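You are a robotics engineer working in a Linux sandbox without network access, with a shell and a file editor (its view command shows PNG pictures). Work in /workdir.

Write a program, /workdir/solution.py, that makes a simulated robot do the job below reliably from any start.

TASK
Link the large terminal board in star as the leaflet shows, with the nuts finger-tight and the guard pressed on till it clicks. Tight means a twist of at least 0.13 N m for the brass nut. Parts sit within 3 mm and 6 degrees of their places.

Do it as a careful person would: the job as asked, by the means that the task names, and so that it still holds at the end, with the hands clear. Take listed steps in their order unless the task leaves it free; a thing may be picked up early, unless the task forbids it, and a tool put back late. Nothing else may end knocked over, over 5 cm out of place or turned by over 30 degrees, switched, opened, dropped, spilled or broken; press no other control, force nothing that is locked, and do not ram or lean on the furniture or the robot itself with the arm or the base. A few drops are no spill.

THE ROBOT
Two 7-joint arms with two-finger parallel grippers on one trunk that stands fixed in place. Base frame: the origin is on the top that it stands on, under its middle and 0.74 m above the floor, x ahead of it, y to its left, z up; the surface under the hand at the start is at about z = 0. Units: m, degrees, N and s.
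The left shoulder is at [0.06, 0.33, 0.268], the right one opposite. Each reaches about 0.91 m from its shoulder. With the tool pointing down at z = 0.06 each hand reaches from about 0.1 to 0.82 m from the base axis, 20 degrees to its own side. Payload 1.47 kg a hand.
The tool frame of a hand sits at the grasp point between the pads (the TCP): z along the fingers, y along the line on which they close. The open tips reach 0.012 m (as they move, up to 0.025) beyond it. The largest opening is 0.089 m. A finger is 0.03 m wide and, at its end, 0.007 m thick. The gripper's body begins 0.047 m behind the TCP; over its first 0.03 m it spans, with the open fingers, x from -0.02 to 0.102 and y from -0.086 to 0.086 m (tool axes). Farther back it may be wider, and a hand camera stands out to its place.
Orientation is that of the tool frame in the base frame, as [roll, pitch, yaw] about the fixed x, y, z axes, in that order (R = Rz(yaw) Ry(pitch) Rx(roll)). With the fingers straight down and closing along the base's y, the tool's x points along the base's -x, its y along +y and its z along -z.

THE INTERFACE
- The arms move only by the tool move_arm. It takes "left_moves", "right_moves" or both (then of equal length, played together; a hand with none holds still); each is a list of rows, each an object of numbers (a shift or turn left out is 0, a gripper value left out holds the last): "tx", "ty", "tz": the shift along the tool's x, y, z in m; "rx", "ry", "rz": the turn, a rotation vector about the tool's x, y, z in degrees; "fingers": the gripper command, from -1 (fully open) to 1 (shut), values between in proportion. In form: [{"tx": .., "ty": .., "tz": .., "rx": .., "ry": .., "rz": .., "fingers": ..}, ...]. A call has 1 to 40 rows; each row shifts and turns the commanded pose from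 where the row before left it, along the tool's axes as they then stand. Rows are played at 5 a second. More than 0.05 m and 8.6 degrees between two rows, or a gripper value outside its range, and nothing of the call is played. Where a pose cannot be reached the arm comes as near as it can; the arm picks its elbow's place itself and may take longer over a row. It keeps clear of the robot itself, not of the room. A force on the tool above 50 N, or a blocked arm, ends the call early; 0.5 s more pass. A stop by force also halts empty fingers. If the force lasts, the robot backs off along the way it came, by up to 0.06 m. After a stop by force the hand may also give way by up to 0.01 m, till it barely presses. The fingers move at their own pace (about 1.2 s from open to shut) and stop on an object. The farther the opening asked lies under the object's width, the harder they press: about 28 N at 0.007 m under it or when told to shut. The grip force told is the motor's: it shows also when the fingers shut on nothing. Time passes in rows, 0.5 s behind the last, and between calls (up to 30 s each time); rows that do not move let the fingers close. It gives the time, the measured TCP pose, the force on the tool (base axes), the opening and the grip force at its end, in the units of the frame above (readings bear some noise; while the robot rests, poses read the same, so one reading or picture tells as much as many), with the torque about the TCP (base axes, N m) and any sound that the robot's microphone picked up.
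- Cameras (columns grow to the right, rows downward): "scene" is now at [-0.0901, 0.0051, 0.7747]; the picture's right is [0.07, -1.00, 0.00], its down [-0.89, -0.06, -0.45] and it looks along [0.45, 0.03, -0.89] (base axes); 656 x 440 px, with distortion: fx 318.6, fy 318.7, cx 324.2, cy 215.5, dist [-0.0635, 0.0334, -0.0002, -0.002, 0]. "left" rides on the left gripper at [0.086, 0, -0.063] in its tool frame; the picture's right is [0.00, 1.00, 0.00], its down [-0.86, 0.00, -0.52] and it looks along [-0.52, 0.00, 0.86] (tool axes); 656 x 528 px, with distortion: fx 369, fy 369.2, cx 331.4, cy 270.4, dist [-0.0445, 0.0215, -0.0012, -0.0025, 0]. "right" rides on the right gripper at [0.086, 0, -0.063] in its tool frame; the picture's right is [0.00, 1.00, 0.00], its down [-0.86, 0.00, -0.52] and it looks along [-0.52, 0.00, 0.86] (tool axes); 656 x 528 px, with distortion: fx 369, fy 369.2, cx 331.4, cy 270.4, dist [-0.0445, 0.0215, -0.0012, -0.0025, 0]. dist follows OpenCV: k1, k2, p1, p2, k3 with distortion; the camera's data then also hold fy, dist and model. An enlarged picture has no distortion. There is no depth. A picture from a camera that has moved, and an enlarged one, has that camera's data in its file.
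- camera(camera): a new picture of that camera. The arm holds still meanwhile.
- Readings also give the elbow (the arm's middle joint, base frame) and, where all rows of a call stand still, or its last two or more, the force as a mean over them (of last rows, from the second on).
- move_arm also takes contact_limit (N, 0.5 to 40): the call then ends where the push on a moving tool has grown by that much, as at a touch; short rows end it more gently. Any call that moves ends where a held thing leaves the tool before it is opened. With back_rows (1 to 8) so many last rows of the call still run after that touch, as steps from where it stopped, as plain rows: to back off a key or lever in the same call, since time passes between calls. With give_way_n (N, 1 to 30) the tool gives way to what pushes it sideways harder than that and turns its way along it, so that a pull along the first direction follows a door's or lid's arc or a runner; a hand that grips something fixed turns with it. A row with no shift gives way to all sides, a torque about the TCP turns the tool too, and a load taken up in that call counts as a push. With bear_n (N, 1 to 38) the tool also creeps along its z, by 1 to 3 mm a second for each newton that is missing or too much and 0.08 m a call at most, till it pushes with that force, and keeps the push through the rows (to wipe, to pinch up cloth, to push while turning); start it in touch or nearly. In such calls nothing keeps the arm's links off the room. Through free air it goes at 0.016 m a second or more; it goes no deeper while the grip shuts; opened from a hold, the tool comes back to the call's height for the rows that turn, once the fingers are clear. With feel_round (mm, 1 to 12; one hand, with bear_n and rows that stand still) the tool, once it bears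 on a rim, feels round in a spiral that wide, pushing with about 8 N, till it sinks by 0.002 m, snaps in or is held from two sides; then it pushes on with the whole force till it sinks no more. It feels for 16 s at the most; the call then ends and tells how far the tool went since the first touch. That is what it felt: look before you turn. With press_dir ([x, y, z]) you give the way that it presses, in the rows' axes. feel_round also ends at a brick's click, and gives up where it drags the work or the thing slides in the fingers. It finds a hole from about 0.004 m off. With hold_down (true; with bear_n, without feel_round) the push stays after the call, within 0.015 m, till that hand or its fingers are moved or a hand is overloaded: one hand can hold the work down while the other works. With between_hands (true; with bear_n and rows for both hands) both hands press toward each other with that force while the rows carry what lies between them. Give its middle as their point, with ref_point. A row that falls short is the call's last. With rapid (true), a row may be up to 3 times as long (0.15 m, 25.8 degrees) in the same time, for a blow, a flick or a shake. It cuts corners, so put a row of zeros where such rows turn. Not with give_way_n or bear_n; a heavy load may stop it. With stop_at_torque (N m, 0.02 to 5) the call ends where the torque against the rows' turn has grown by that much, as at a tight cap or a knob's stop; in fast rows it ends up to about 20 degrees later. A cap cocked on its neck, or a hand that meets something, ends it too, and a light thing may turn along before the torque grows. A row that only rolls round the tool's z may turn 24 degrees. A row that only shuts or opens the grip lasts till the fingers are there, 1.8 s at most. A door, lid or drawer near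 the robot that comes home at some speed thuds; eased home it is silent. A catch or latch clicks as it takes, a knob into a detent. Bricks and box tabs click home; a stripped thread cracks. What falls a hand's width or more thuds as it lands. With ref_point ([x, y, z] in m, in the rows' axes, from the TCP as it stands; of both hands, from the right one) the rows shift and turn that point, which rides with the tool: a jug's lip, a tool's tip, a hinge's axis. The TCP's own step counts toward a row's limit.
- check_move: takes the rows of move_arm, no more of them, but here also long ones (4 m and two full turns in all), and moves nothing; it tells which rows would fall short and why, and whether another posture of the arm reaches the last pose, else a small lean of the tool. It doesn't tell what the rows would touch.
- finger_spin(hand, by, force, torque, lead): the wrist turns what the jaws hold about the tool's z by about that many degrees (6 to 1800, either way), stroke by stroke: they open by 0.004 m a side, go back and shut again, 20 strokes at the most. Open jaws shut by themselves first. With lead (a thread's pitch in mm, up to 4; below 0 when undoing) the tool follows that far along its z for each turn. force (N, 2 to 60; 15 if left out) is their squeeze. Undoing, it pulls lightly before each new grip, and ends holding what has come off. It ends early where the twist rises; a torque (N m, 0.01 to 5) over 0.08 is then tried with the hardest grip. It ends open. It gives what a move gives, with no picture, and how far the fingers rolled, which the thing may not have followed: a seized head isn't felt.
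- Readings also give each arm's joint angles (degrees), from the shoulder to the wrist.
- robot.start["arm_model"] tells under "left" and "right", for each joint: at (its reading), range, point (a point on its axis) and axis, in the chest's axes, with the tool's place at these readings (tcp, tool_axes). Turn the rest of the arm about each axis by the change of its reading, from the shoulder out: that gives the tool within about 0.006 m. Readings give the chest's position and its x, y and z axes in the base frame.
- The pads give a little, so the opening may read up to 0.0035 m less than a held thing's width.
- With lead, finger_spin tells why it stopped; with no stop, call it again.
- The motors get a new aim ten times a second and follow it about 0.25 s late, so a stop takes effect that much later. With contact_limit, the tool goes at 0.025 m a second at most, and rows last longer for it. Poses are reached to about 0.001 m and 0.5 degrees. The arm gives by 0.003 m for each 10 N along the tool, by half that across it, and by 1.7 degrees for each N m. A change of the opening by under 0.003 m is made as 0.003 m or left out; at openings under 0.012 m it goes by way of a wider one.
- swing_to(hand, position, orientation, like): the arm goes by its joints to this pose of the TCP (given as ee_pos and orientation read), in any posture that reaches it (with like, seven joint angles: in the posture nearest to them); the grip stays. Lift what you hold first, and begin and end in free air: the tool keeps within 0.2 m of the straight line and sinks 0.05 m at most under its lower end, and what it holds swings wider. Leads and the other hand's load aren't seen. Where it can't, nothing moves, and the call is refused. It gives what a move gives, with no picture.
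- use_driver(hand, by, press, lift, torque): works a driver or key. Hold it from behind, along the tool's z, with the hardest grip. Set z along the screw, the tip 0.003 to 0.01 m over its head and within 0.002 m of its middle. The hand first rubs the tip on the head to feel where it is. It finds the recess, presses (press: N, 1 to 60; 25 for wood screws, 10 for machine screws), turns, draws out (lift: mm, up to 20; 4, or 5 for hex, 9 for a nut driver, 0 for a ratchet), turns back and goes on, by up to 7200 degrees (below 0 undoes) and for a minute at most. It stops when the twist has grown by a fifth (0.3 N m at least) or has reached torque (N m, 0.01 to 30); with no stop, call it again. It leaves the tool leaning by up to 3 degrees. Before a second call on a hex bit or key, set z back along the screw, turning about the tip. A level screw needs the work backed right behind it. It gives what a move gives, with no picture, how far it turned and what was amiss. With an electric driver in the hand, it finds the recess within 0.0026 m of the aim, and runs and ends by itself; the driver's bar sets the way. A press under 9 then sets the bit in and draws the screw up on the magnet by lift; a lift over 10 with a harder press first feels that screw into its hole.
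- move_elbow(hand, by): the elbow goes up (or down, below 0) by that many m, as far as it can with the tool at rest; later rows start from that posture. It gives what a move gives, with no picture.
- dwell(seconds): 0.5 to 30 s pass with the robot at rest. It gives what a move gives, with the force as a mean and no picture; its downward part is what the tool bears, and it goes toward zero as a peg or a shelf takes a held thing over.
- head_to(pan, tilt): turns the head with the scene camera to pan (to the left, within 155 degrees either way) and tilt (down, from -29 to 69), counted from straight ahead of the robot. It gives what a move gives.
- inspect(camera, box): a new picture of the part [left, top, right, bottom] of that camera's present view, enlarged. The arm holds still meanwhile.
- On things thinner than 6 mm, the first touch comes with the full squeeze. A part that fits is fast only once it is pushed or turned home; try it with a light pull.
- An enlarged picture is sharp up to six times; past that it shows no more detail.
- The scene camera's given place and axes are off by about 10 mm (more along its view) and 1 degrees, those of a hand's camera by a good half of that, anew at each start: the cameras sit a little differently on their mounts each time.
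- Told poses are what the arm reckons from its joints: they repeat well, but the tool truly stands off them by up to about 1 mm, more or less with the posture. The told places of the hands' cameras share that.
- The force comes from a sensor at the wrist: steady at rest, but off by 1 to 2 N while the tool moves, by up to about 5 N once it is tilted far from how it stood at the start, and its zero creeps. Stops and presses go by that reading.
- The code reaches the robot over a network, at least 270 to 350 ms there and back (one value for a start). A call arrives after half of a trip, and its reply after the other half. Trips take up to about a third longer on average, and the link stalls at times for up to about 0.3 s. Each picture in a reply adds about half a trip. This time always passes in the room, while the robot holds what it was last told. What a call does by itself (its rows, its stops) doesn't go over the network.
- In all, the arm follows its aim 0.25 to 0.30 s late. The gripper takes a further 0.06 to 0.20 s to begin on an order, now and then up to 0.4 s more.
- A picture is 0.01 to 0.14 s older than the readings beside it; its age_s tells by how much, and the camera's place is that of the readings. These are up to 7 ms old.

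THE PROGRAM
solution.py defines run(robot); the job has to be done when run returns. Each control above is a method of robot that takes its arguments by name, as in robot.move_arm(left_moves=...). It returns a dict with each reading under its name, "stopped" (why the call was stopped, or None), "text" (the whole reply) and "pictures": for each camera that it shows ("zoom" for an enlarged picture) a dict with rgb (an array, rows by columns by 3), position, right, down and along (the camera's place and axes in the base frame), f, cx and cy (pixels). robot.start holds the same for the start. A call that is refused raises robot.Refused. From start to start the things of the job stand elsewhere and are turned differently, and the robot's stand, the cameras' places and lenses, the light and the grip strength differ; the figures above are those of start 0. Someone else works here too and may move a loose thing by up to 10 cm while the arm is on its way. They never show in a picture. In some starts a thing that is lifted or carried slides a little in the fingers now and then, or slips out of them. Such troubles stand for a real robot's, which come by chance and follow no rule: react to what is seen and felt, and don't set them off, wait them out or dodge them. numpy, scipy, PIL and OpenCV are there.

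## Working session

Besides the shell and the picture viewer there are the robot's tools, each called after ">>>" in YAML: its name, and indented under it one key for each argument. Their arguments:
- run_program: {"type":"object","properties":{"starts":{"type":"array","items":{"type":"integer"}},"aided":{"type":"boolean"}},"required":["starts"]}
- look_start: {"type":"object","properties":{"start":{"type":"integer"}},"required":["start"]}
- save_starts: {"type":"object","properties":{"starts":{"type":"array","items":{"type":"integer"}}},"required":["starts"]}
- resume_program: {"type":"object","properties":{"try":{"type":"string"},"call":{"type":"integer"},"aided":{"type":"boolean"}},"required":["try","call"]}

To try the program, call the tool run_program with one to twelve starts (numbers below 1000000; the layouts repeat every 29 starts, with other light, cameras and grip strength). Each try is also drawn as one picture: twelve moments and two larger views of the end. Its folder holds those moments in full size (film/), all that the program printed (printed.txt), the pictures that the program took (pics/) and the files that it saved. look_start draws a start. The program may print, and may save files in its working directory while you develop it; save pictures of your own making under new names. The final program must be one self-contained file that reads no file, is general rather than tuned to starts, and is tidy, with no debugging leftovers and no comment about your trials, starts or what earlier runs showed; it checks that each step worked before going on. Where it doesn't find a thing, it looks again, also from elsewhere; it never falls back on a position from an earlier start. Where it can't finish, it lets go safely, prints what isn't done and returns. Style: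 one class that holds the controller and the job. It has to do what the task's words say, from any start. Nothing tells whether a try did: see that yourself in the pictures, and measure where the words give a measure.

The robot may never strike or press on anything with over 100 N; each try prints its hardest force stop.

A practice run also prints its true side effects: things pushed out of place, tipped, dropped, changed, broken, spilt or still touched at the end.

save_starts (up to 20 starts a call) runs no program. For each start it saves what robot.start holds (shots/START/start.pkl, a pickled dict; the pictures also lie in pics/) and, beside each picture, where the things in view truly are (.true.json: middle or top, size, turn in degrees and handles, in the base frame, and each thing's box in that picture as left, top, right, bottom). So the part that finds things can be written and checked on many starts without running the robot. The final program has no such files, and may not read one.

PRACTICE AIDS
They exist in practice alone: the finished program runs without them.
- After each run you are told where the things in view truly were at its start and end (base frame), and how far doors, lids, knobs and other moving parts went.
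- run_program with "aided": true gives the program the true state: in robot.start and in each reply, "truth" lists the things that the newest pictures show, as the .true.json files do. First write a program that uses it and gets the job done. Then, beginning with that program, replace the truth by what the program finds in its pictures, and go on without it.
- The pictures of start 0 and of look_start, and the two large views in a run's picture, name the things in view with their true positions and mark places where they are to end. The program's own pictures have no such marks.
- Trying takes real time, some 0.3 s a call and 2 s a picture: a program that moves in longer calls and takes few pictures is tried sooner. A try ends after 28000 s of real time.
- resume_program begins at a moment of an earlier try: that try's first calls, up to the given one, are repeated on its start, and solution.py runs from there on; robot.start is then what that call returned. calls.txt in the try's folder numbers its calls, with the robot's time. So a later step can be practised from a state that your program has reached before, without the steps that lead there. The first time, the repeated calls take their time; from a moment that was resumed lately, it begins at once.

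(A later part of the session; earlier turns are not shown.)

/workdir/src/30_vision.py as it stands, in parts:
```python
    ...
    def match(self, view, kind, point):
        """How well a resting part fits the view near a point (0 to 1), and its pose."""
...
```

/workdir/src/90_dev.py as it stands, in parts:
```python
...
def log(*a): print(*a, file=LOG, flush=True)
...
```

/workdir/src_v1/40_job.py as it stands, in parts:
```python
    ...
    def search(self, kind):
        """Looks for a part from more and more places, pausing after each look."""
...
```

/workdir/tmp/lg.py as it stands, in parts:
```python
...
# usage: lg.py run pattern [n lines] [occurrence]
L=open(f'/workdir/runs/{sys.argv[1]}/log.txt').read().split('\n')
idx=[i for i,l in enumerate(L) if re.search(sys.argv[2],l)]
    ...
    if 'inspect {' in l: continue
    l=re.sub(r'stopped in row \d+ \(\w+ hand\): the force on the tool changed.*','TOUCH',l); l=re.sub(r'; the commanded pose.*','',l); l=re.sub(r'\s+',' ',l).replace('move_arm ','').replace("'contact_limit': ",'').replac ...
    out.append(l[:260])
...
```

>>> run_program:
  starts: [30,31,33,34,36,37,39,40]
  aided: true

```text
start 30: the program ran to its end; ended at 944 s after 525 calls; force stops 0; side effects: none; picture: runs/017_start30/film.png
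truly, at the start (base frame, m): star link middle [0.34, 0.21, 0.018], turned 0.0 degrees; phase barrier middle [0.295, -0.202, 0.03], turned -90.0 degrees; phase barrier middle [0.295, -0.258, 0.03], turned -90.0 degrees; brass nut middle [0.328, 0.378, 0.005], turned -171.0 degrees; brass nut middle [0.154, 0.057, 0.005], turned 142.0 degrees; brass nut middle [0.489, 0.15, 0.005], turned -111.0 degrees; finger guard middle [0.219, -0.117, 0.016], turned -82.0 degrees; leaflet middle [0.686, -0.025, 0.133], turned -100.0 degrees
truly, at the end (base frame, m): star link middle [0.382, 0.001, 0.046], turned 90.0 degrees; phase barrier middle [0.335, 0.023, 0.06], turned -90.0 degrees; phase barrier middle [0.335, -0.022, 0.06], turned -90.0 degrees; brass nut middle [0.382, -0.045, 0.061], turned 120.0 degrees; brass nut middle [0.383, 0.045, 0.061], turned 120.0 degrees; finger guard middle [0.383, 0.001, 0.055], turned 90.0 degrees
The board is linked in star.
t 943.7 calls 525 astray []

start 31: the program ran to its end; ended at 574 s after 325 calls; force stops 0; side effects: none; picture: runs/017_start31/film.png
truly, at the start (base frame, m): star link middle [0.24, 0.11, 0.018], turned 0.0 degrees; phase barrier middle [0.195, -0.302, 0.03], turned -90.0 degrees; phase barrier middle [0.195, -0.358, 0.03], turned -90.0 degrees; brass nut middle [0.062, -0.057, 0.005], turned 81.0 degrees; brass nut middle [0.174, 0.051, 0.005], turned 59.0 degrees; brass nut middle [0.429, -0.019, 0.005], turned 13.0 degrees; finger guard middle [0.376, -0.329, 0.016], turned -10.0 degrees; leaflet middle [0.567, -0.147, 0.133], turned -88.0 degrees
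truly, at the end (base frame, m): star link middle [0.283, -0.1, 0.046], turned -90.0 degrees; phase barrier middle [0.195, -0.302, 0.03], turned -90.0 degrees; phase barrier middle [0.195, -0.358, 0.03], turned -90.0 degrees; brass nut middle [0.062, -0.057, 0.005], turned 81.0 degrees; brass nut middle [0.229, 0.014, 0.019], turned -36.0 degrees; brass nut middle [0.429, -0.019, 0.005], turned 13.0 degrees; finger guard middle [0.376, -0.329, 0.016], turned -10.0 degrees
Stopped: row 19 steps farther than a row can; nothing moved.
Not fitted: nut, nut, nut, barrier, barrier, guard.
t 574.0 calls 324 astray []

start 33: the program ran to its end; ended at 752 s after 412 calls; force stops 0; side effects: none; picture: runs/017_start33/film.png
truly, at the start (base frame, m): star link middle [0.34, 0.11, 0.018], turned 0.0 degrees; phase barrier middle [0.295, -0.302, 0.03], turned -90.0 degrees; phase barrier middle [0.295, -0.358, 0.03], turned -90.0 degrees; brass nut middle [0.371, 0.182, 0.005], turned 174.0 degrees; brass nut middle [0.241, -0.031, 0.005], turned -27.0 degrees; brass nut middle [0.489, -0.022, 0.005], turned -68.0 degrees; finger guard middle [0.393, -0.305, 0.016], turned 55.0 degrees; leaflet middle [0.667, -0.051, 0.133], turned -92.0 degrees
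truly, at the end (base frame, m): star link middle [0.329, 0.027, 0.025], turned -120.0 degrees; phase barrier middle [0.295, -0.302, 0.03], turned -90.0 degrees; phase barrier middle [0.295, -0.358, 0.03], turned -90.0 degrees; brass nut middle [0.371, 0.182, 0.005], turned 174.0 degrees; brass nut middle [0.241, -0.031, 0.005], turned -27.0 degrees; brass nut middle [0.489, -0.022, 0.005], turned -68.0 degrees; finger guard middle [0.393, -0.305, 0.016], turned 55.0 degrees
Stopped: the link could not be picked up.
Not fitted: link, nut, nut, nut, barrier, barrier, guard.
t 752.1 calls 412 astray ['link']

start 34: the program ran to its end; ended at 1685 s after 855 calls; force stops 0; side effects: tb guard is still touched; picture: runs/017_start34/film.png
truly, at the start (base frame, m): star link middle [0.34, 0.21, 0.018], turned 0.0 degrees; phase barrier middle [0.295, -0.202, 0.03], turned -90.0 degrees; phase barrier middle [0.295, -0.258, 0.03], turned -90.0 degrees; brass nut middle [0.228, 0.2, 0.005], turned 95.0 degrees; brass nut middle [0.278, 0.306, 0.005], turned -11.0 degrees; brass nut middle [0.185, 0.109, 0.005], turned 152.0 degrees; finger guard middle [0.133, -0.112, 0.016], turned 174.0 degrees; leaflet middle [0.675, -0.022, 0.133], turned -107.0 degrees
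truly, at the end (base frame, m): star link middle [0.383, 0.0, 0.046], turned 90.0 degrees; phase barrier middle [0.335, 0.022, 0.06], turned -90.0 degrees; phase barrier middle [0.335, -0.023, 0.06], turned -90.0 degrees; brass nut middle [0.382, 0.0, 0.061], turned 63.0 degrees; brass nut middle [0.382, 0.045, 0.061], turned 142.0 degrees; finger guard middle [0.38, -0.003, 0.092], turned -89.0 degrees; leaflet middle [0.675, -0.022, 0.133], turned -107.0 degrees
Stopped: there is no room to lay the guard down.
Stopped: there is no room to lay the guard down.
Not fitted: guard.
t 1684.8 calls 855 astray []

start 36: the program ran to its end; ended at 388 s after 176 calls; force stops 0; side effects: none; picture: runs/017_start36/film.png
truly, at the start (base frame, m): star link middle [0.34, 0.16, 0.018], turned 0.0 degrees; phase barrier middle [0.295, -0.252, 0.03], turned -90.0 degrees; phase barrier middle [0.295, -0.308, 0.03], turned -90.0 degrees; brass nut middle [0.365, 0.326, 0.005], turned -147.0 degrees; brass nut middle [0.412, 0.383, 0.005], turned 9.0 degrees; brass nut middle [0.332, 0.103, 0.005], turned -103.0 degrees; finger guard middle [0.322, -0.386, 0.016], turned 153.0 degrees; leaflet middle [0.621, 0.065, 0.133], turned -79.0 degrees
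truly, at the end (base frame, m): star link middle [0.345, 0.152, 0.008], turned -87.0 degrees; phase barrier middle [0.295, -0.252, 0.03], turned -90.0 degrees; phase barrier middle [0.295, -0.308, 0.03], turned -90.0 degrees; brass nut middle [0.365, 0.326, 0.005], turned -147.0 degrees; brass nut middle [0.412, 0.383, 0.005], turned 9.0 degrees; brass nut middle [0.323, 0.099, 0.005], turned -125.0 degrees; finger guard middle [0.322, -0.386, 0.016], turned 153.0 degrees
Stopped: no link is to be seen.
Not fitted: link, nut, nut, nut, barrier, barrier, guard.
t 387.7 calls 176 astray ['link']

start 37: the program ran to its end; ended at 838 s after 458 calls; force stops 0; side effects: none; picture: runs/017_start37/film.png
truly, at the start (base frame, m): star link middle [0.34, 0.162, 0.018], turned 1.0 degrees; phase barrier middle [0.295, -0.252, 0.03], turned -90.0 degrees; phase barrier middle [0.295, -0.308, 0.03], turned -90.0 degrees; brass nut middle [0.233, 0.039, 0.005], turned 88.0 degrees; brass nut middle [0.344, 0.287, 0.005], turned -90.0 degrees; brass nut middle [0.202, -0.038, 0.005], turned 117.0 degrees; finger guard middle [0.176, -0.279, 0.016], turned -175.0 degrees; leaflet middle [0.699, -0.029, 0.133], turned -90.0 degrees
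truly, at the end (base frame, m): star link middle [0.337, 0.087, 0.002], turned 2.0 degrees; phase barrier middle [0.295, -0.252, 0.03], turned -90.0 degrees; phase barrier middle [0.295, -0.308, 0.03], turned -90.0 degrees; brass nut middle [0.233, 0.039, 0.005], turned 88.0 degrees; brass nut middle [0.344, 0.287, 0.005], turned -90.0 degrees; brass nut middle [0.202, -0.038, 0.005], turned 117.0 degrees; finger guard middle [0.176, -0.279, 0.016], turned -175.0 degrees
Stopped: the link could not be picked up.
Not fitted: link, nut, nut, nut, barrier, barrier, guard.
t 838.1 calls 458 astray ['link']

start 39: the program ran to its end; ended at 967 s after 549 calls; force stops 0; side effects: none; picture: runs/017_start39/film.png
truly, at the start (base frame, m): star link middle [0.29, 0.21, 0.018], turned 0.0 degrees; phase barrier middle [0.245, -0.202, 0.03], turned -90.0 degrees; phase barrier middle [0.245, -0.258, 0.03], turned -90.0 degrees; brass nut middle [0.385, 0.193, 0.005], turned -134.0 degrees; brass nut middle [0.203, 0.234, 0.005], turned 72.0 degrees; brass nut middle [0.317, 0.158, 0.005], turned -78.0 degrees; finger guard middle [0.131, -0.021, 0.016], turned -146.0 degrees; leaflet middle [0.546, 0.137, 0.133], turned -89.0 degrees
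truly, at the end (base frame, m): star link middle [0.332, -0.001, 0.046], turned -90.0 degrees; phase barrier middle [0.245, -0.202, 0.03], turned -90.0 degrees; phase barrier middle [0.245, -0.258, 0.03], turned -90.0 degrees; brass nut middle [0.385, 0.193, 0.005], turned -134.0 degrees; brass nut middle [0.202, 0.233, 0.005], turned 70.0 degrees; brass nut middle [0.355, 0.333, 0.005], turned -54.0 degrees; finger guard middle [0.131, -0.021, 0.016], turned -146.0 degrees; leaflet middle [0.546, 0.137, 0.133], turned -89.0 degrees
Stopped: the left arm is held up.
Stopped: the left arm is held up.
Not fitted: nut, nut, nut, barrier, barrier, guard.
t 966.4 calls 549 astray ['nut']

start 40: the program ran to its end; ended at 392 s after 177 calls; force stops 0; side effects: none; picture: runs/017_start40/film.png
truly, at the start (base frame, m): star link middle [0.29, 0.16, 0.018], turned 0.0 degrees; phase barrier middle [0.245, -0.252, 0.03], turned -90.0 degrees; phase barrier middle [0.245, -0.308, 0.03], turned -90.0 degrees; brass nut middle [0.139, -0.015, 0.005], turned -87.0 degrees; brass nut middle [0.14, 0.108, 0.005], turned -10.0 degrees; brass nut middle [0.348, 0.343, 0.005], turned 104.0 degrees; finger guard middle [0.446, -0.043, 0.016], turned -76.0 degrees; leaflet middle [0.661, -0.063, 0.133], turned -97.0 degrees
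truly, at the end (base frame, m): star link middle [0.294, 0.162, 0.008], turned -92.0 degrees; phase barrier middle [0.245, -0.252, 0.03], turned -90.0 degrees; phase barrier middle [0.245, -0.308, 0.03], turned -90.0 degrees; brass nut middle [0.139, -0.015, 0.005], turned -87.0 degrees; brass nut middle [0.14, 0.108, 0.005], turned -10.0 degrees; brass nut middle [0.348, 0.343, 0.005], turned 104.0 degrees; finger guard middle [0.446, -0.043, 0.016], turned -76.0 degrees
Stopped: no link is to be seen.
Not fitted: link, nut, nut, nut, barrier, barrier, guard.
t 392.0 calls 177 astray ['link']
```

```bash
cd /workdir; cat > tmp/ev.py <<'E'
import sys,re
# usage: ev.py run [first] [n]: events of a log
L=open(f'/workdir/runs/{sys.argv[1]}/log.txt').read().split('\n')
out=[f'{i}:'+re.sub(r'\s+',' ',l)[:190] for i,l in enumerate(L) if (re.match(r'[<>D]',l) and not re.search(r'fix_board|calibrate|match|> carry|> insert|< pick|> pick|> study|furnit|> press|> lay|laying|< lay',l)) or 'stopped in' in l and 'changed' not in l]
a=int(sys.argv[2]) if len(sys.argv)>2 else 0; n=int(sys.argv[3]) if len(sys.argv)>3 else 40
print('\n'.join(out[a:a+n])); print(len(out))
E
for s in 33 36 37 40; do echo == $s; python3 tmp/ev.py 017_start$s 3 16; done
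```

```text
== 33
73:< take link = True (0.0s)
78:DROPPED link 16
79:< carry = None (0.0s)
102:< study = [328.6 27.8 24.9 59.8 24.1 -13.5] err [-0.4 0.8 -0.1] yaw -0.2 tilt 27 q [0.61, 0.69, 0.69] (10.0s)
103:< plan_grasp link = left cost 257 gap 27 grip 0 [326.7 35.8 47.9 62.1 14.6 -12.7] (1.1s)
109:< take link = False (0.0s)
131:< study = [328.7 27.7 24.8 59.9 24. -14.1] err [-0.3 0.7 -0.2] yaw -0.1 tilt 27 q [0.62, 0.66, 0.66] (8.9s)
132:< plan_grasp link = left cost 267 gap 27 grip 0 [ 326.5 35.8 47.7 -117.7 -14.6 13.3] (1.1s)
138:< take link = False (0.0s)
160:< study = [ 328.6 27.9 24.6 -120.1 -24. 13.2] err [-0.4 0.9 -0.4] yaw -0.1 tilt 27 q [0.6, 0.68, 0.68] (9.3s)
161:< plan_grasp link = left cost 302 gap 27 grip 0 [ 326.8 35.8 47.7 -117.9 -14.7 12.5] (1.0s)
167:< take link = False (0.0s)
189:< study = [ 328.5 27.8 24.8 -120.2 -24. 13.4] err [-0.5 0.8 -0.2] yaw -0.2 tilt 27 q [0.65, 0.69, 0.69] (8.8s)
190:< plan_grasp link = left cost 307 gap 27 grip 0 [326.7 35.7 47.8 62.1 14.7 -12.7] (1.0s)
196:< take link = False (0.0s)
218:< study = [ 328.5 27.9 25. -120.1 -24. 14. ] err [-0.5 0.9 -0. ] yaw -0.1 tilt 27 q [0.61, 0.67, 0.67] (9.6s)
36
== 36
66:< take link = True (0.0s)
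71:DROPPED link 4
72:< carry = None (0.0s)
95:< study = None q [0.31, 0.45, 0.45] (10.4s)
123:< study = None q [0.29, 0.3, 0.28] (8.8s)
138:< study = None q [0.31, 0.32, 0.32] (9.0s)
9
== 37
71:< take link = True (0.0s)
74:< carry = None (0.0s)
77: #65 t142 move_arm l [9] [383. 195.5 109.8 177.3 0. 0.1] F [-0.2 0.1 -0.3] g11.7 ['stopped in row 4 (left hand): the held thing left the tool; the commanded pose is now the measured one']
103:< study = [ 337.2 86.8 1.9 -178.3 0. -0.2] err [ 0.2 -0.2 -0.1] yaw -0.3 tilt 0 q [0.29, 0.73, 0.73] (10.3s)
104:< plan_grasp link = left cost 221 gap 34 grip 0 [ 337.2 86.8 25.7 -178.3 0. -0.2] (0.5s)
109:< take link = False (0.0s)
119:< study = None q [0.27, 0.3, 0.28] (9.7s)
166:< study = [ 337.1 87. 2.3 -178.3 -0.1 0.3] err [ 0.1 -0. 0.3] yaw -0.3 tilt 0 q [0.55, 0.74, 0.74] (9.7s)
167:< plan_grasp link = left cost 232 gap 34 grip 0 [337.1 87.1 25.7 1.7 0. -0.3] (0.4s)
172:< take link = False (0.0s)
194:< study = [337.2 86.8 2.2 1.7 -0. -0.1] err [ 0.2 -0.2 0.2] yaw -0.3 tilt 0 q [0.31, 0.64, 0.64] (9.0s)
195:< plan_grasp link = left cost 267 gap 34 grip 0 [337.2 86.8 25.6 1.7 0. -0.1] (0.4s)
200:< take link = False (0.0s)
222:< study = [337.2 86.9 2.1 1.7 0.1 -0.1] err [ 0.2 -0.1 0.1] yaw -0.3 tilt 0 q [0.3, 0.68, 0.68] (9.7s)
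223:< plan_grasp link = left cost 269 gap 34 grip 0 [ 337.2 86.9 25.6 -178.3 0. 0.1] (0.4s)
228:< take link = False (0.0s)
38
== 40
65:< take link = True (0.0s)
70:DROPPED link 10
71:< carry = None (0.0s)
94:< study = None q [0.61, 0.44, 0.44] (10.2s)
129:< study = None q [0.26, 0.25, 0.33] (8.9s)
143:< study = None q [0.29, 0.28, 0.32] (8.9s)
9
```

```bash
cd /workdir; sed -n 73,84p runs/017_start37/log.txt | cut -c1-220; sed -n 104,110p runs/017_start37/log.txt | cut -c1-220;  sed -n 103,110p runs/017_start33/log.txt | cut -c1-220; ls runs/017_start36/pics | sed -n 20,50p | tr '\n' ' '; echo; ls runs/017_start37/pics | sed -n 20,44p | tr '\n' ' '; echo;  ls runs/017_start33/pics | sed -n 20,44p | tr '\n' ' '; echo; ls runs/017_start40/pics | sed -n 20,44p | tr '\n' ' '; cat tmp/mont.py
```

```text
< pick = None  (4.0s)
> carry [22.5  0.  45.5 90.   0.   0. ]
< carry = None  (0.0s)
> lay_down
< laying_pose = [ 0.   0.  25.4  0.   0.4  0. ]  (0.0s)
  #65 t142 move_arm l [9]  [383.  195.5 109.8 177.3   0.    0.1] F [-0.2  0.1 -0.3] g11.7 ['stopped in row 4 (left hand): the held thing left the tool; the commanded pose is now the measured one']
  #66 t143 move_arm l [1]  [383.  195.6 109.7 177.4   0.1   0. ] F [-0.4  0.4 -0.5] g30.9 
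  #67 t145 move_arm l [4]  [383.3 195.7 154.6 177.4   0.2   0. ] F [ 0.1  0.3 -0.3] g30.9 
< lay_down = None [] (0.1s)
> pick link [22.5  0.  45.5 90.   0.   0. ]
> study link [383.4 195.4  90. ]
  #69 t151 move_arm l [17]  [371.5 223.3 150.3 -67.7   0.   -0.1] F [-0.3  0.4 -0.3] g88.8 
< study = [ 337.2   86.8    1.9 -178.3    0.    -0.2] err [ 0.2 -0.2 -0.1] yaw -0.3 tilt 0 q [0.29, 0.73, 0.73] (10.3s)
< plan_grasp link =  left cost 221 gap 34 grip 0 [ 337.2   86.8   25.7 -178.3    0.    -0.2] (0.5s)
  #97 t198 move_arm l [15]  [ 337.4   67.3  100.2 -178.4   -0.4   -0.2] F [-0.3  0.5 -0.5] g88.8 
  #98 t200 move_arm l [1]  [ 337.7   86.1  101.3 -178.4    0.1    0. ] F [ 0.2  0.4 -0.5] g33.9 
  #99 t202 move_arm l [3] {'contact_limit': 8} [ 336.6   86.6   68.9 -178.4    0.2   -0.5] F [-0.3  0.7  0.5] g33.9 ["stopped in row 3 (left hand): the force on the tool changed by as much as was asked; the commanded pos
  #100 t203 move_arm l [1]  [ 337.    86.8  100.6 -177.9    0.2   -0. ] F [ 0.1  0.5 -0.6] g33.9 
< take link = False  (0.0s)
< study = [328.6  27.8  24.9  59.8  24.1 -13.5] err [-0.4  0.8 -0.1] yaw -0.2 tilt 27 q [0.61, 0.69, 0.69] (10.0s)
< plan_grasp link =  left cost 257 gap 27 grip 0 [326.7  35.8  47.9  62.1  14.6 -12.7] (1.1s)
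  #100 t202 move_arm l [11]  [329.5  33.9 125.2  62.2  14.5 -12.4] F [-0.1  0.  -0.5] g89.0 
  #101 t204 move_arm l [1]  [312.3  43.  121.4  62.   14.6 -13. ] F [-0.3 -0.2 -0.2] g26.2 
  #102 t207 move_arm l [3] {'contact_limit': 8} [322.9  37.   67.   62.1  14.7 -12.5] F [-0.1 -0.2 -0.2] g26.2 
  #103 t209 move_arm l [4] {'contact_limit': 8} [325.7  35.7  55.1  62.   14.6 -13.1] F [-0.8  1.2  2.4] g26.2 ["stopped in row 4 (left hand): the force on the tool changed by as much as was asked; the commanded pose now
  #104 t210 move_arm l [2]  [312.2  43.4 120.7  62.1  14.7 -12.7] F [-0.4  0.1 -0.3] g26.2 
< take link = False  (0.0s)
040_right.png 044_right.json 044_right.png 048_right.json 048_right.png 053_scene.json 053_scene.png 054_zoom.json 054_zoom.png 055_zoom.json 055_zoom.png 056_zoom.json 056_zoom.png 057_zoom.json 057_zoom.png 058_zoom.json 058_zoom.png 059_zoom.json 059_zoom.png 060_zoom.json 060_zoom.png 067_left.json 067_left.png 068_zoom.json 068_zoom.png 071_left.json 071_left.png 087_left.json 087_left.png 090_left.json 090_left.png 
043_right.png 047_right.json 047_right.png 050_right.json 050_right.png 056_scene.json 056_scene.png 057_zoom.json 057_zoom.png 058_zoom.json 058_zoom.png 059_zoom.json 059_zoom.png 060_zoom.json 060_zoom.png 061_zoom.json 061_zoom.png 062_zoom.json 062_zoom.png 063_zoom.json 063_zoom.png 064_zoom.json 064_zoom.png 066_zoom.json 066_zoom.png 
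043_right.png 047_right.json 047_right.png 050_right.json 050_right.png 056_scene.json 056_scene.png 057_zoom.json 057_zoom.png 058_zoom.json 058_zoom.png 059_zoom.json 059_zoom.png 060_zoom.json 060_zoom.png 061_zoom.json 061_zoom.png 062_zoom.json 062_zoom.png 063_zoom.json 063_zoom.png 064_zoom.json 064_zoom.png 065_zoom.json 065_zoom.png 
042_right.png 046_right.json 046_right.png 050_right.json 050_right.png 055_scene.json 055_scene.png 056_zoom.json 056_zoom.png 057_zoom.json 057_zoom.png 058_zoom.json 058_zoom.png 059_zoom.json 059_zoom.png 060_zoom.json 060_zoom.png 061_zoom.json 061_zoom.png 062_zoom.json 062_zoom.png 063_zoom.json 063_zoom.png 070_left.json 070_left.png import sys,cv2,numpy as np
out=sys.argv[1]; cols=int(sys.argv[2]); fs=sys.argv[3:]
ims=[]
for f in fs:
    rot=f.endswith('@'); f=f.rstrip('@')
    i=cv2.imread(f)
    if rot: i=i[::-1,::-1].copy()
    cv2.putText(i,f.split('/')[-1],(4,14),0,0.5,(0,255,255),1)
    ims.append(i)
H=max(i.shape[0] for i in ims);W=max(i.shape[1] for i in ims)
ims=[cv2.copyMakeBorder(i,0,H-i.shape[0],0,W-i.shape[1],0) for i in ims]
while len(ims)%cols: ims.append(np.zeros_like(ims[0]))
cv2.imwrite(out,np.vstack([np.hstack(ims[k:k+cols]) for k in range(0,len(ims),cols)]))
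```

```bash
cd /workdir; ls runs/017_start36/pics/*.png | sed -n 24,36p | xargs -n1 basename | tr '\n' ' '; echo; for s in 37 33 40; do ls runs/017_start$s/pics/*.png | sed -n 22,40p | xargs -n1 basename | tr '\n' ' '; echo; done; sed -n 58,73p runs/017_start37/log.txt | cut -c1-200
```

```text
087_left.png 090_left.png 094_left.png 097_left.png 101_left.png 102_zoom.png 105_left.png 106_zoom.png 110_left.png 111_zoom.png 114_left.png 115_zoom.png 119_scene.png 
066_zoom.png 067_zoom.png 068_zoom.png 075_left.png 091_left.png 094_left.png 098_left.png 101_left.png 105_left.png 106_zoom.png 109_left.png 110_zoom.png 114_left.png 115_zoom.png 118_left.png 119_zoom.png 128_left.png 132_left.png 135_left.png 
065_zoom.png 067_zoom.png 073_left.png 074_zoom.png 078_left.png 093_left.png 097_left.png 100_left.png 104_left.png 108_left.png 109_zoom.png 112_left.png 113_zoom.png 117_left.png 118_zoom.png 121_left.png 122_zoom.png 133_left.png 136_left.png 
070_left.png 086_left.png 090_left.png 093_left.png 097_left.png 101_left.png 102_zoom.png 105_left.png 106_zoom.png 110_left.png 111_zoom.png 114_left.png 115_zoom.png 120_scene.png 121_zoom.png 122_zoom.png 123_zoom.png 124_zoom.png 125_zoom.png 
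  #52 inspect {'camera': 'scene', 'box': [273, 210, 382, 283]}
< match nut = [0.62, [200.7 -38.    5.   56.3   0.    0. ]] err [-1.3 -0.   0. ] yaw -0.7 tilt 0 (0.1s)
  #53 t120 swing_to l []  [ 127.7  601.6  359.7 -104.2    0.2   -0.1] F [-0.4  0.5 -0.2] g88.8 
  #54 t124 move_arm l [19]  [315.1 212.4 362.6 155.3  -0.    0.1] F [-0.2  0.3 -0.3] g88.8 
< plan_grasp link =  left cost 13 gap 34 grip 0 [ 338.8  162.8   38.  -179.1    0.     0. ] (0.5s)
  #56 t128 move_arm l [10]  [ 339.2  142.5  112.8 -179.1    0.1    0.3] F [-0.3  0.1  0. ] g88.8 
  #57 camera {'camera': 'left'}
< match link = [0.69, [339.5 161.7  17.5   1.    0.    0. ]] err [-0.5 -0.3 -0.5] yaw 0.0 tilt 0 (0.5s)
< plan_grasp link =  left cost 11 gap 34 grip 0 [ 339.5  161.7   38.  -179.     0.     0. ] (0.4s)
  #59 t131 move_arm l [1]  [ 339.7  161.3  112.5 -179.2   -0.1   -0.1] F [ 0.   0.3 -0.1] g33.6 
  #60 t134 move_arm l [3] {'contact_limit': 8} [ 339.5  161.9   58.9 -178.8   -0.2   -0.1] F [-0.3  0.4 -0.2] g33.6 
  #61 t136 move_arm l [4] {'contact_limit': 8} [ 339.   161.4   37.3 -179.3    0.4    0. ] F [-0.3  0.1 -0.2] g33.6 
  #62 t138 move_arm l [1]  [ 339.2  161.2   37.5 -179.3    0.5   -0.1] F [-0.2  0.2 -0.1] g21.9 
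  #63 t140 move_arm l [3] {'contact_limit': 20} [ 339.1  161.9   59.7 -179.3    0.5   -0.1] F [-0.1  0.6 -0.7] g21.9 
< take link = True  (0.0s)
< pick = None  (4.0s)
```

```bash
cd /workdir; python3 tmp/mont.py tmp/m.png 3 runs/017_start36/pics/{102_zoom,111_zoom}.png runs/017_start40/pics/{106_zoom,115_zoom}.png runs/017_start37/pics/110_zoom.png runs/017_start33/pics/113_zoom.png; sed -n 100,109p runs/017_start37/log.txt | cut -c1-200 >/dev/null; grep -n "" runs/017_start37/log.txt | sed -n 72,77p | cut -c1-100
```

```text
72:< take link = True  (0.0s)
73:< pick = None  (4.0s)
74:> carry [22.5  0.  45.5 90.   0.   0. ]
75:< carry = None  (0.0s)
76:> lay_down
77:< laying_pose = [ 0.   0.  25.4  0.   0.4  0. ]  (0.0s)
```

View /workdir/tmp/m.png

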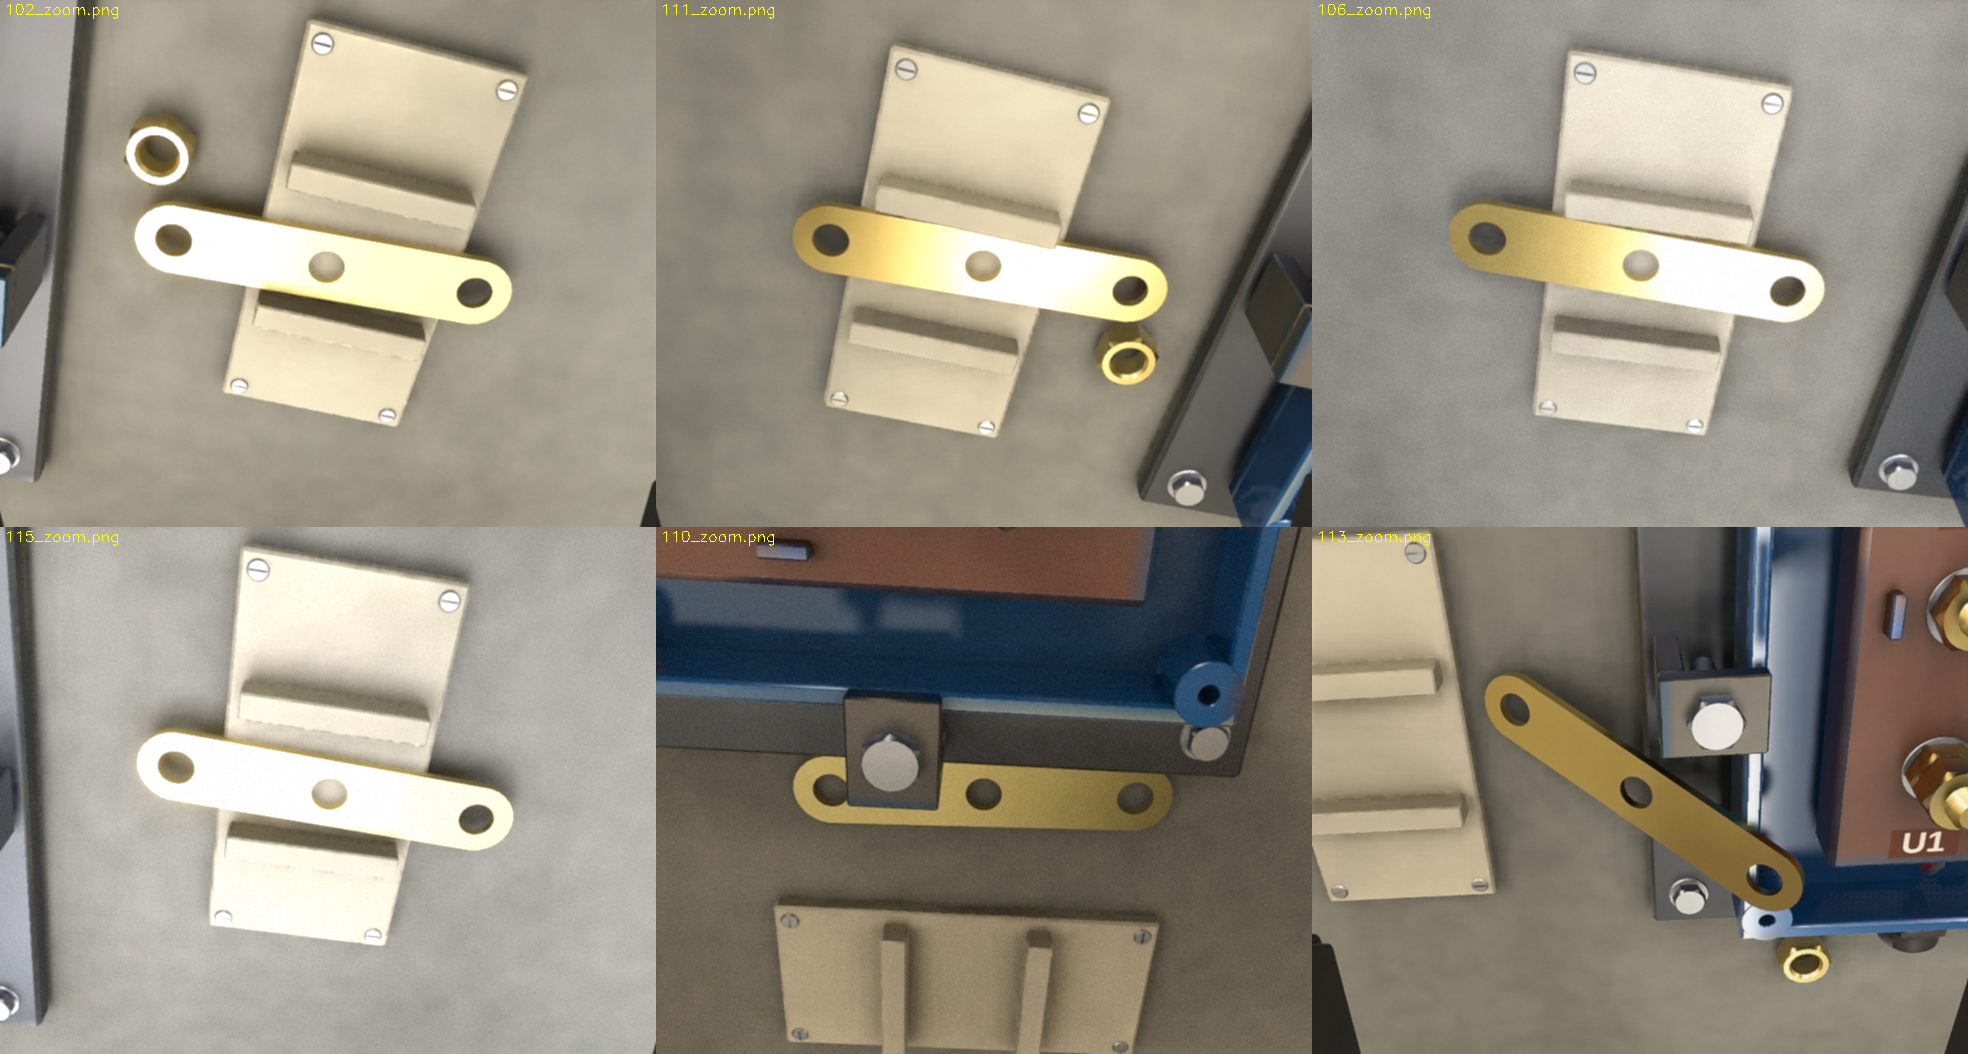

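```bash
cd /workdir; echo == 31; python3 tmp/ev.py 017_start31 3 30; tail -12 runs/017_start31/log.txt | cut -c1-200 | head -9; echo == 39;  python3 tmp/ev.py 017_start39 3 50
```

```text
== 31
73:< take link = True (0.0s)
78:DROPPED link 2
79:< carry = None (0.0s)
102:< study = [241. 110. 17.8 176.1 -0. 0.2] err [ 0. 0. -0.2] yaw 0.1 tilt 0 q [0.77, 0.68, 0.68] (10.0s)
103:< plan_grasp link = left cost 28 gap 34 grip 0 [241. 110.1 38.3 176.1 0. 0.2] (0.6s)
110:< take link = True (0.0s)
115:< carry = [22.5 0. 45.5 90. 0. 0. ] (0.0s)
119:< check_hold = None moved [-0. 0. 0. -0. 0. 0.] err [-0.3 -0.5 0.6] yaw -0.2 tilt 0 (1.4s)
122:< insert = True (1.5s)
128:< seen_at link = [-0.6 -0.4 2.2 0.3 1.6 -0.2] q 0.65 (0.1s)
129:< fit = None [('link', [0.283, -0.1, 0.046], -90.0, 0)] (16.6s)
130:> fit nut [22.5 45. 52. 0. 0. 0. ]
132:< plan_grasp nut = left cost 7 gap 29 grip 0 [174.6 51.7 27. 115.1 0. 0. ] (2.7s)
137:< plan_grasp nut = left cost 12 gap 29 grip 0 [174.1 50.5 27. 119.2 0. 0. ] (2.5s)
143:< take nut = True (0.0s)
148:DROPPED nut 3
149:< carry = None (0.0s)
172:< study = [229.7 14.2 19.1 -35.7 -2.5 -89.8] err [0.7 0.2 0.1] yaw 0.3 tilt 90 q [0.49, 0.53, 0.54] (9.2s)
173:< plan_grasp nut = left cost 315 gap 24.6 grip 2 [ 228.9 14.8 40.6 -125.7 0. 2.5] (2.1s)
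178:< take nut = False (0.0s)
200:< study = [229.6 14. 18.8 -35.9 -9. -89.6] err [ 0.6 0. -0.2] yaw 0.1 tilt 90 q [0.56, 0.55, 0.55] (8.9s)
201:< plan_grasp nut = left cost 322 gap 31.6 grip 2 [226.9 16. 40.1 54.1 0. -9. ] (2.2s)
206:< take nut = False (0.0s)
228:< study = [229.8 14. 18.8 -35.1 -10.2 89.6] err [ 0.8 -0. -0.2] yaw 0.9 tilt 90 q [0.49, 0.47, 0.47] (9.2s)
229:< plan_grasp nut = left cost 364 gap 31.6 grip 2 [226.6 16.2 40. 54.9 0. -10.2] (1.5s)
234:< take nut = False (0.0s)
256:< study = [229.5 14. 19. -35.1 -62.5 89.1] err [ 0.5 -0. -0. ] yaw 0.9 tilt 90 q [0.48, 0.51, 0.51] (9.5s)
273:< plan_grasp nut = left cost 368 gap 24.6 grip 2 [ 228.7 14.5 40.5 -125.8 0. 2.5] (3.0s)
278:< take nut = False (0.0s)
300:< study = [229.7 14.1 18.8 -36.2 -4.4 -89.7] err [ 0.7 0.1 -0.2] yaw -0.2 tilt 90 q [0.49, 0.48, 0.48] (9.3s)
34
  #313 check: no
  #314 check: no
  #315 check: no
  #316 check: no
  #317 check: no
  #318 check: no
  #319 check: no
  #320 check: no
  #321 check: no
== 39
64:< take link = True (0.0s)
69:DROPPED link 13
70:< carry = None (0.0s)
93:< study = [247.3 206.2 13.5 126.7 9.7 -12.7] err [-0.7 -0.8 0.5] yaw -0.3 tilt 16 q [0.69, 0.72, 0.72] (10.4s)
94:< plan_grasp link = left cost 139 gap 34 grip 1 [267.4 173.7 34.9 128.8 0. -12.5] (0.3s)
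101:< take link = True (0.0s)
106: #101 t210 move_arm l [2] {'contact_limit': 8} [349.3 330.2 73.1 179.9 -10.2 0.2] F [-0.3 0.1 -0.1] g12.5 ['stopped in row 1 (left hand): the held thing left the tool; the commanded pose is 
132:< study = [316. 328.5 1.6 178.8 -0.2 0.6] err [-1. -0.5 -0.4] yaw -0.2 tilt 0 q [0.18, 0.7, 0.7] (9.2s)
133:< plan_grasp link = left cost 6 gap 34 grip 0 [316. 328.7 25.8 178.8 0. 0.6] (0.1s)
140:< take link = True (0.0s)
143: #141 t280 move_arm l [25] [331.5 7.9 108.5 90.3 0. 0.3] F [-0.4 0. -0.6] g12.0 ['stopped in row 24 (left hand): the held thing left the tool; the commanded pose is now the measured one']
144:< carry = None (0.0s)
167:< study = [319.5 71.6 46.2 71.2 6.5 16.2] err [-0.5 -0.4 0.2] yaw -0.8 tilt 18 q [0.25, 0.54, 0.54] (9.5s)
168:< plan_grasp link = left cost 251 gap 34 grip 0 [327.9 75.4 68.8 73.6 14.4 16.7] (1.1s)
175:< take link = True (0.0s)
180:< carry = [22.5 0. 45.5 90. 0. 0. ] (0.0s)
184:< check_hold = None moved [ 0. -0. 0. -0. 0. -0.] err [-0.3 0.4 -0.5] yaw -1.0 tilt 1 (1.3s)
187:< insert = True (1.4s)
193:< seen_at link = [-0.9 0.1 2.7 0.2 1.9 -0.5] q 0.64 (0.1s)
194:< fit = None [('link', [0.332, -0.001, 0.046], -90.0, 0)] (35.7s)
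195:> fit nut [22.5 45. 52. 0. 0. 0. ]
197:< plan_grasp nut = left cost 15 gap 29 grip 0 [317.4 151. 27. -78.5 0. 0. ] (2.8s)
202:< plan_grasp nut = left cost 10 gap 29 grip 0 [316.5 157.3 27. -77.8 0. 0. ] (2.6s)
208:< take nut = True (0.0s)
213:DROPPED nut 2
214:< carry = None (0.1s)
237:< study = [350.5 166.4 8.5 112. -58.6 -89.9] err [-0.5 -0.6 -0.5] yaw 0.0 tilt 90 q [0.65, 0.67, 0.67] (9.4s)
238:< plan_grasp nut = left cost 146 gap 31.6 grip 2 [356.2 169.4 33. 21.7 15. -1.5] (1.1s)
246:< take nut = False (0.0s)
268:< study = [350.5 165.4 8.8 -68. -1.7 -90. ] err [-0.5 -0.6 -0.2] yaw 0.0 tilt 90 q [0.67, 0.68, 0.68] (9.1s)
269:< plan_grasp nut = left cost 146 gap 31.6 grip 2 [ 344.2 163.6 33.3 -157.5 15. 1.7] (1.1s)
277:< take nut = False (0.0s)
299:< study = [353.9 165. 8.5 -67.8 -0.5 90. ] err [-1.1 0. -0.5] yaw 0.2 tilt 90 q [0.67, 0.67, 0.67] (8.9s)
300:< plan_grasp nut = left cost 178 gap 31.6 grip 2 [351.5 164.3 33. 22.1 15. -0.6] (2.0s)
306:< take nut = False (0.0s)
328:< study = [353.8 165.1 8.6 112.1 -58.8 89.9] err [-1.2 0.1 -0.4] yaw 0.1 tilt 90 q [0.66, 0.65, 0.65] (9.3s)
329:< plan_grasp nut = left cost 185 gap 22 grip 1 [342. 177. 34.2 14. 12.8 -32. ] (1.9s)
335:< take nut = False (0.0s)
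357:< study = [353.9 165.1 8.5 -68.5 58.1 89.7] err [-1.1 0.1 -0.5] yaw -0.5 tilt 90 q [0.71, 0.72, 0.72] (9.0s)
358:< plan_grasp nut = left cost 184 gap 31.6 grip 2 [ 351.3 165. 33.1 -158.8 -15. 2. ] (1.9s)
364:< take nut = False (0.0s)
386:< study = [354. 165.1 8.6 112.4 -58.8 89.7] err [-1. 0.1 -0.4] yaw 0.4 tilt 90 q [0.72, 0.72, 0.72] (9.3s)
387:< plan_grasp nut = left cost 183 gap 22 grip 1 [ 342.1 177. 34.2 -165.8 -12.8 32.1] (2.1s)
393:< take nut = False (0.0s)
415:< study = [353.9 165.1 8.6 112.1 -59.3 -89.9] err [-1.1 0.1 -0.4] yaw 0.1 tilt 90 q [0.77, 0.77, 0.77] (8.4s)
416:< plan_grasp nut = left cost 223 gap 31.6 grip 2 [351.5 164.4 33.2 22. 15. -0.7] (1.9s)
422:< take nut = False (0.0s)
444:< study = [354. 165.1 8.5 -68.3 -2. 89.7] err [-1. 0.1 -0.5] yaw -0.3 tilt 90 q [0.69, 0.67, 0.67] (8.8s)
445:< plan_grasp nut = left cost 229 gap 31.6 grip 2 [ 351.3 164.9 33. -158.8 -15. 2. ] (1.9s)
451:< take nut = False (0.0s)
56
```

```bash
cd /workdir; sed -n '134,145p;239,247p;270,278p;330,336p' runs/017_start39/log.txt | cut -c1-210; tail -14 runs/017_start39/log.txt | cut -c1-260
```

```text
< plan_grasp link =  left cost 6 gap 34 grip 0 [316.  328.7  25.8 178.8   0.    0.6] (0.1s)
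  #133 t264 move_arm l [20]  [315.1 349.5 100.7 178.7  -0.2   0.7] F [ 0.   0.3 -0.6] g88.8 
  #134 t265 move_arm l [1]  [317.1 329.1 100.8 178.9  -0.1   0.5] F [ 0.   0.  -0.4] g47.3 
  #135 t269 move_arm l [3] {'contact_limit': 8} [315.9 329.4  46.1 178.8  -0.1   0.5] F [ 0.   0.2 -0.3] g34.1 
  #136 t270 move_arm l [4] {'contact_limit': 8} [316.1 328.3  25.5 178.8   0.3   1. ] F [-0.2  0.1 -0.1] g34.1 
  #137 t272 move_arm l [1]  [316.2 328.3  25.7 178.8   0.4   1. ] F [-0.7  0.   0.8] g22.1 
  #138 t274 move_arm l [3] {'contact_limit': 20} [316.2 328.3  48.2 178.8   0.4   1. ] F [-0.2 -0.1 -0.8] g22.1 
< take link = True  (0.0s)
< pick = None  (9.3s)
> carry [22.5  0.  45.5 90.   0.   0. ]
  #141 t280 move_arm l [25]  [331.5   7.9 108.5  90.3   0.    0.3] F [-0.4  0.  -0.6] g12.0 ['stopped in row 24 (left hand): the held thing left the tool; the commanded pose is now the measured one']
< carry = None  (0.0s)
< plan_grasp nut =  left cost 146 gap 31.6 grip 2 [356.2 169.4  33.   21.7  15.   -1.5] (1.1s)
  #230 t438 move_arm l [37]  [362.7 152.5 108.   21.7  15.1  -1.3] F [-0.2  0.  -0.1] g88.8 
  #231 t440 move_arm l [1]  [355.7 170.5 108.   21.8  15.   -1.5] F [ 0.  -0.2  0.1] g31.9 
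  #232 t443 move_arm l [3] {'contact_limit': 8} [356.1 170.5  52.7  21.8  15.   -1.5] F [ 0.1 -0.2 -0.2] g31.9 
  #233 t445 move_arm l [4] {'contact_limit': 8} [355.7 168.9  33.4  21.3  15.   -1.5] F [ 0.   0.  -0.1] g31.9 
  #234 t447 move_arm l [1]  [356.9 169.2  35.6  21.3  14.9  -1.4] F [-0.7  1.6  8. ] g15.6 
  #235 t449 move_arm l [1]  [356.8 169.4  35.3  21.3  14.9  -1.4] F [ 0.1  0.1 -0.3] g31.2 
  #236 t451 move_arm l [3]  [355.6 171.  105.9  21.7  14.9  -2. ] F [ 0.2 -0.2  0.2] g31.2 
< take nut = False  (0.0s)
< plan_grasp nut =  left cost 146 gap 31.6 grip 2 [ 344.2  163.6   33.3 -157.5   15.     1.7] (1.1s)
  #266 t502 move_arm l [27]  [ 350.8  147.3  108.7 -157.4   15.1    1.5] F [ 0.2  0.1 -0.3] g88.8 
  #267 t503 move_arm l [1]  [ 343.7  165.4  108.1 -157.6   15.     2. ] F [ 0.1  0.  -0.2] g31.2 
  #268 t507 move_arm l [3] {'contact_limit': 8} [ 344.2  164.3   53.2 -157.7   15.2    1.5] F [ 0.3  0.  -0.1] g31.2 
  #269 t508 move_arm l [4] {'contact_limit': 8} [ 344.4  163.5   33.7 -157.1   14.6    1.9] F [ 0.5 -0.3  0.6] g31.2 
  #270 t511 move_arm l [1]  [ 344.3  162.9   35.8 -157.1   15.     2.2] F [-0.5 -0.5  6.6] g14.4 
  #271 t513 move_arm l [1]  [ 344.8  162.8   37.8 -157.3   15.     1.8] F [ 0.   0.3 -0.3] g31.7 
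  #272 t515 move_arm l [3]  [ 342.6  166.5  104.  -157.3   15.     1.9] F [ 0.1  0.1 -0.4] g31.7 
< take nut = False  (0.0s)
< plan_grasp nut =  left cost 185 gap 22 grip 1 [342.  177.   34.2  14.   12.8 -32. ] (1.9s)
  #336 t627 move_arm l [8]  [334.8 198.2 109.1  14.   13.  -32. ] F [-0.7  0.4  0.5] g88.8 
  #337 t629 move_arm l [1]  [326.9 212.   98.   14.1  12.4 -32.3] F [-0.8  0.1  0.5] g22.1 
  #338 t632 move_arm l [3] {'contact_limit': 8} [338.1 188.3  51.2  14.2  13.  -31.6] F [-0.5  0.7  0.6] g22.1 
  #339 t634 move_arm l [4] {'contact_limit': 8} [341.5 178.4  38.7  14.1  12.5 -32.2] F [-0.2  0.8  1.7] g22.1 ["stopped in row 4 (left hand): the force on the tool changed by as much as was asked; the commande
  #340 t635 move_arm l [3]  [326.8 213.6  98.   14.2  12.9 -32.1] F [-0.5  0.1  0.5] g22.1 
< take nut = False  (0.0s)
  #536 check: no
  #537 check: no
  #538 check: no
  #539 check: no
  #540 check: no
  #541 check: no
  #542 check: no
  #543 check: no
  #544 check: no
  #545 check: no
  #546 t963 move_arm l [3]  [ 321.6  309.5   82.1 -144.2   51.5   -0.2] F [ 1.4  0.1 -0.2] g28.8 ['left hand out of reach, approached as far as the arm can: row 1 (row 1: joint 4 at its end (1 is at the shoulder); short by 0.008 m and 0.0 degrees)']
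  #547 t964 move_arm l [20]  [ 322.4  309.3   85.  -144.1   51.    -0.1] F [ 1.  -0.2  0. ] g28.8 ['left hand out of reach, approached as far as the arm can: row 1 (row 1: joint 4 at its end (1 is at the shoulder); short by 0.032 m and 6.0 degrees)']
  #548 t965 move_arm l [2]  [ 322.8  309.2   87.6 -144.1   50.9   -0.1] F [ 1.3 -0.2 -0.1] g28.8 ["left hand out of reach, approached as far as the arm can: row 1 (row 1: the arm would meet the robot's body; short by 0.03 m and 0.0 degrees)"]
  #549 t966 move_arm l [20]  [ 322.9  309.    88.8 -144.1   50.9   -0.1] F [ 1.5 -0.1  0. ] g28.8 ["left hand out of reach, approached as far as the arm can: row 1 (row 1: the arm would meet the robot's body; short by 0.033 m and 6.0 degrees)"]
```

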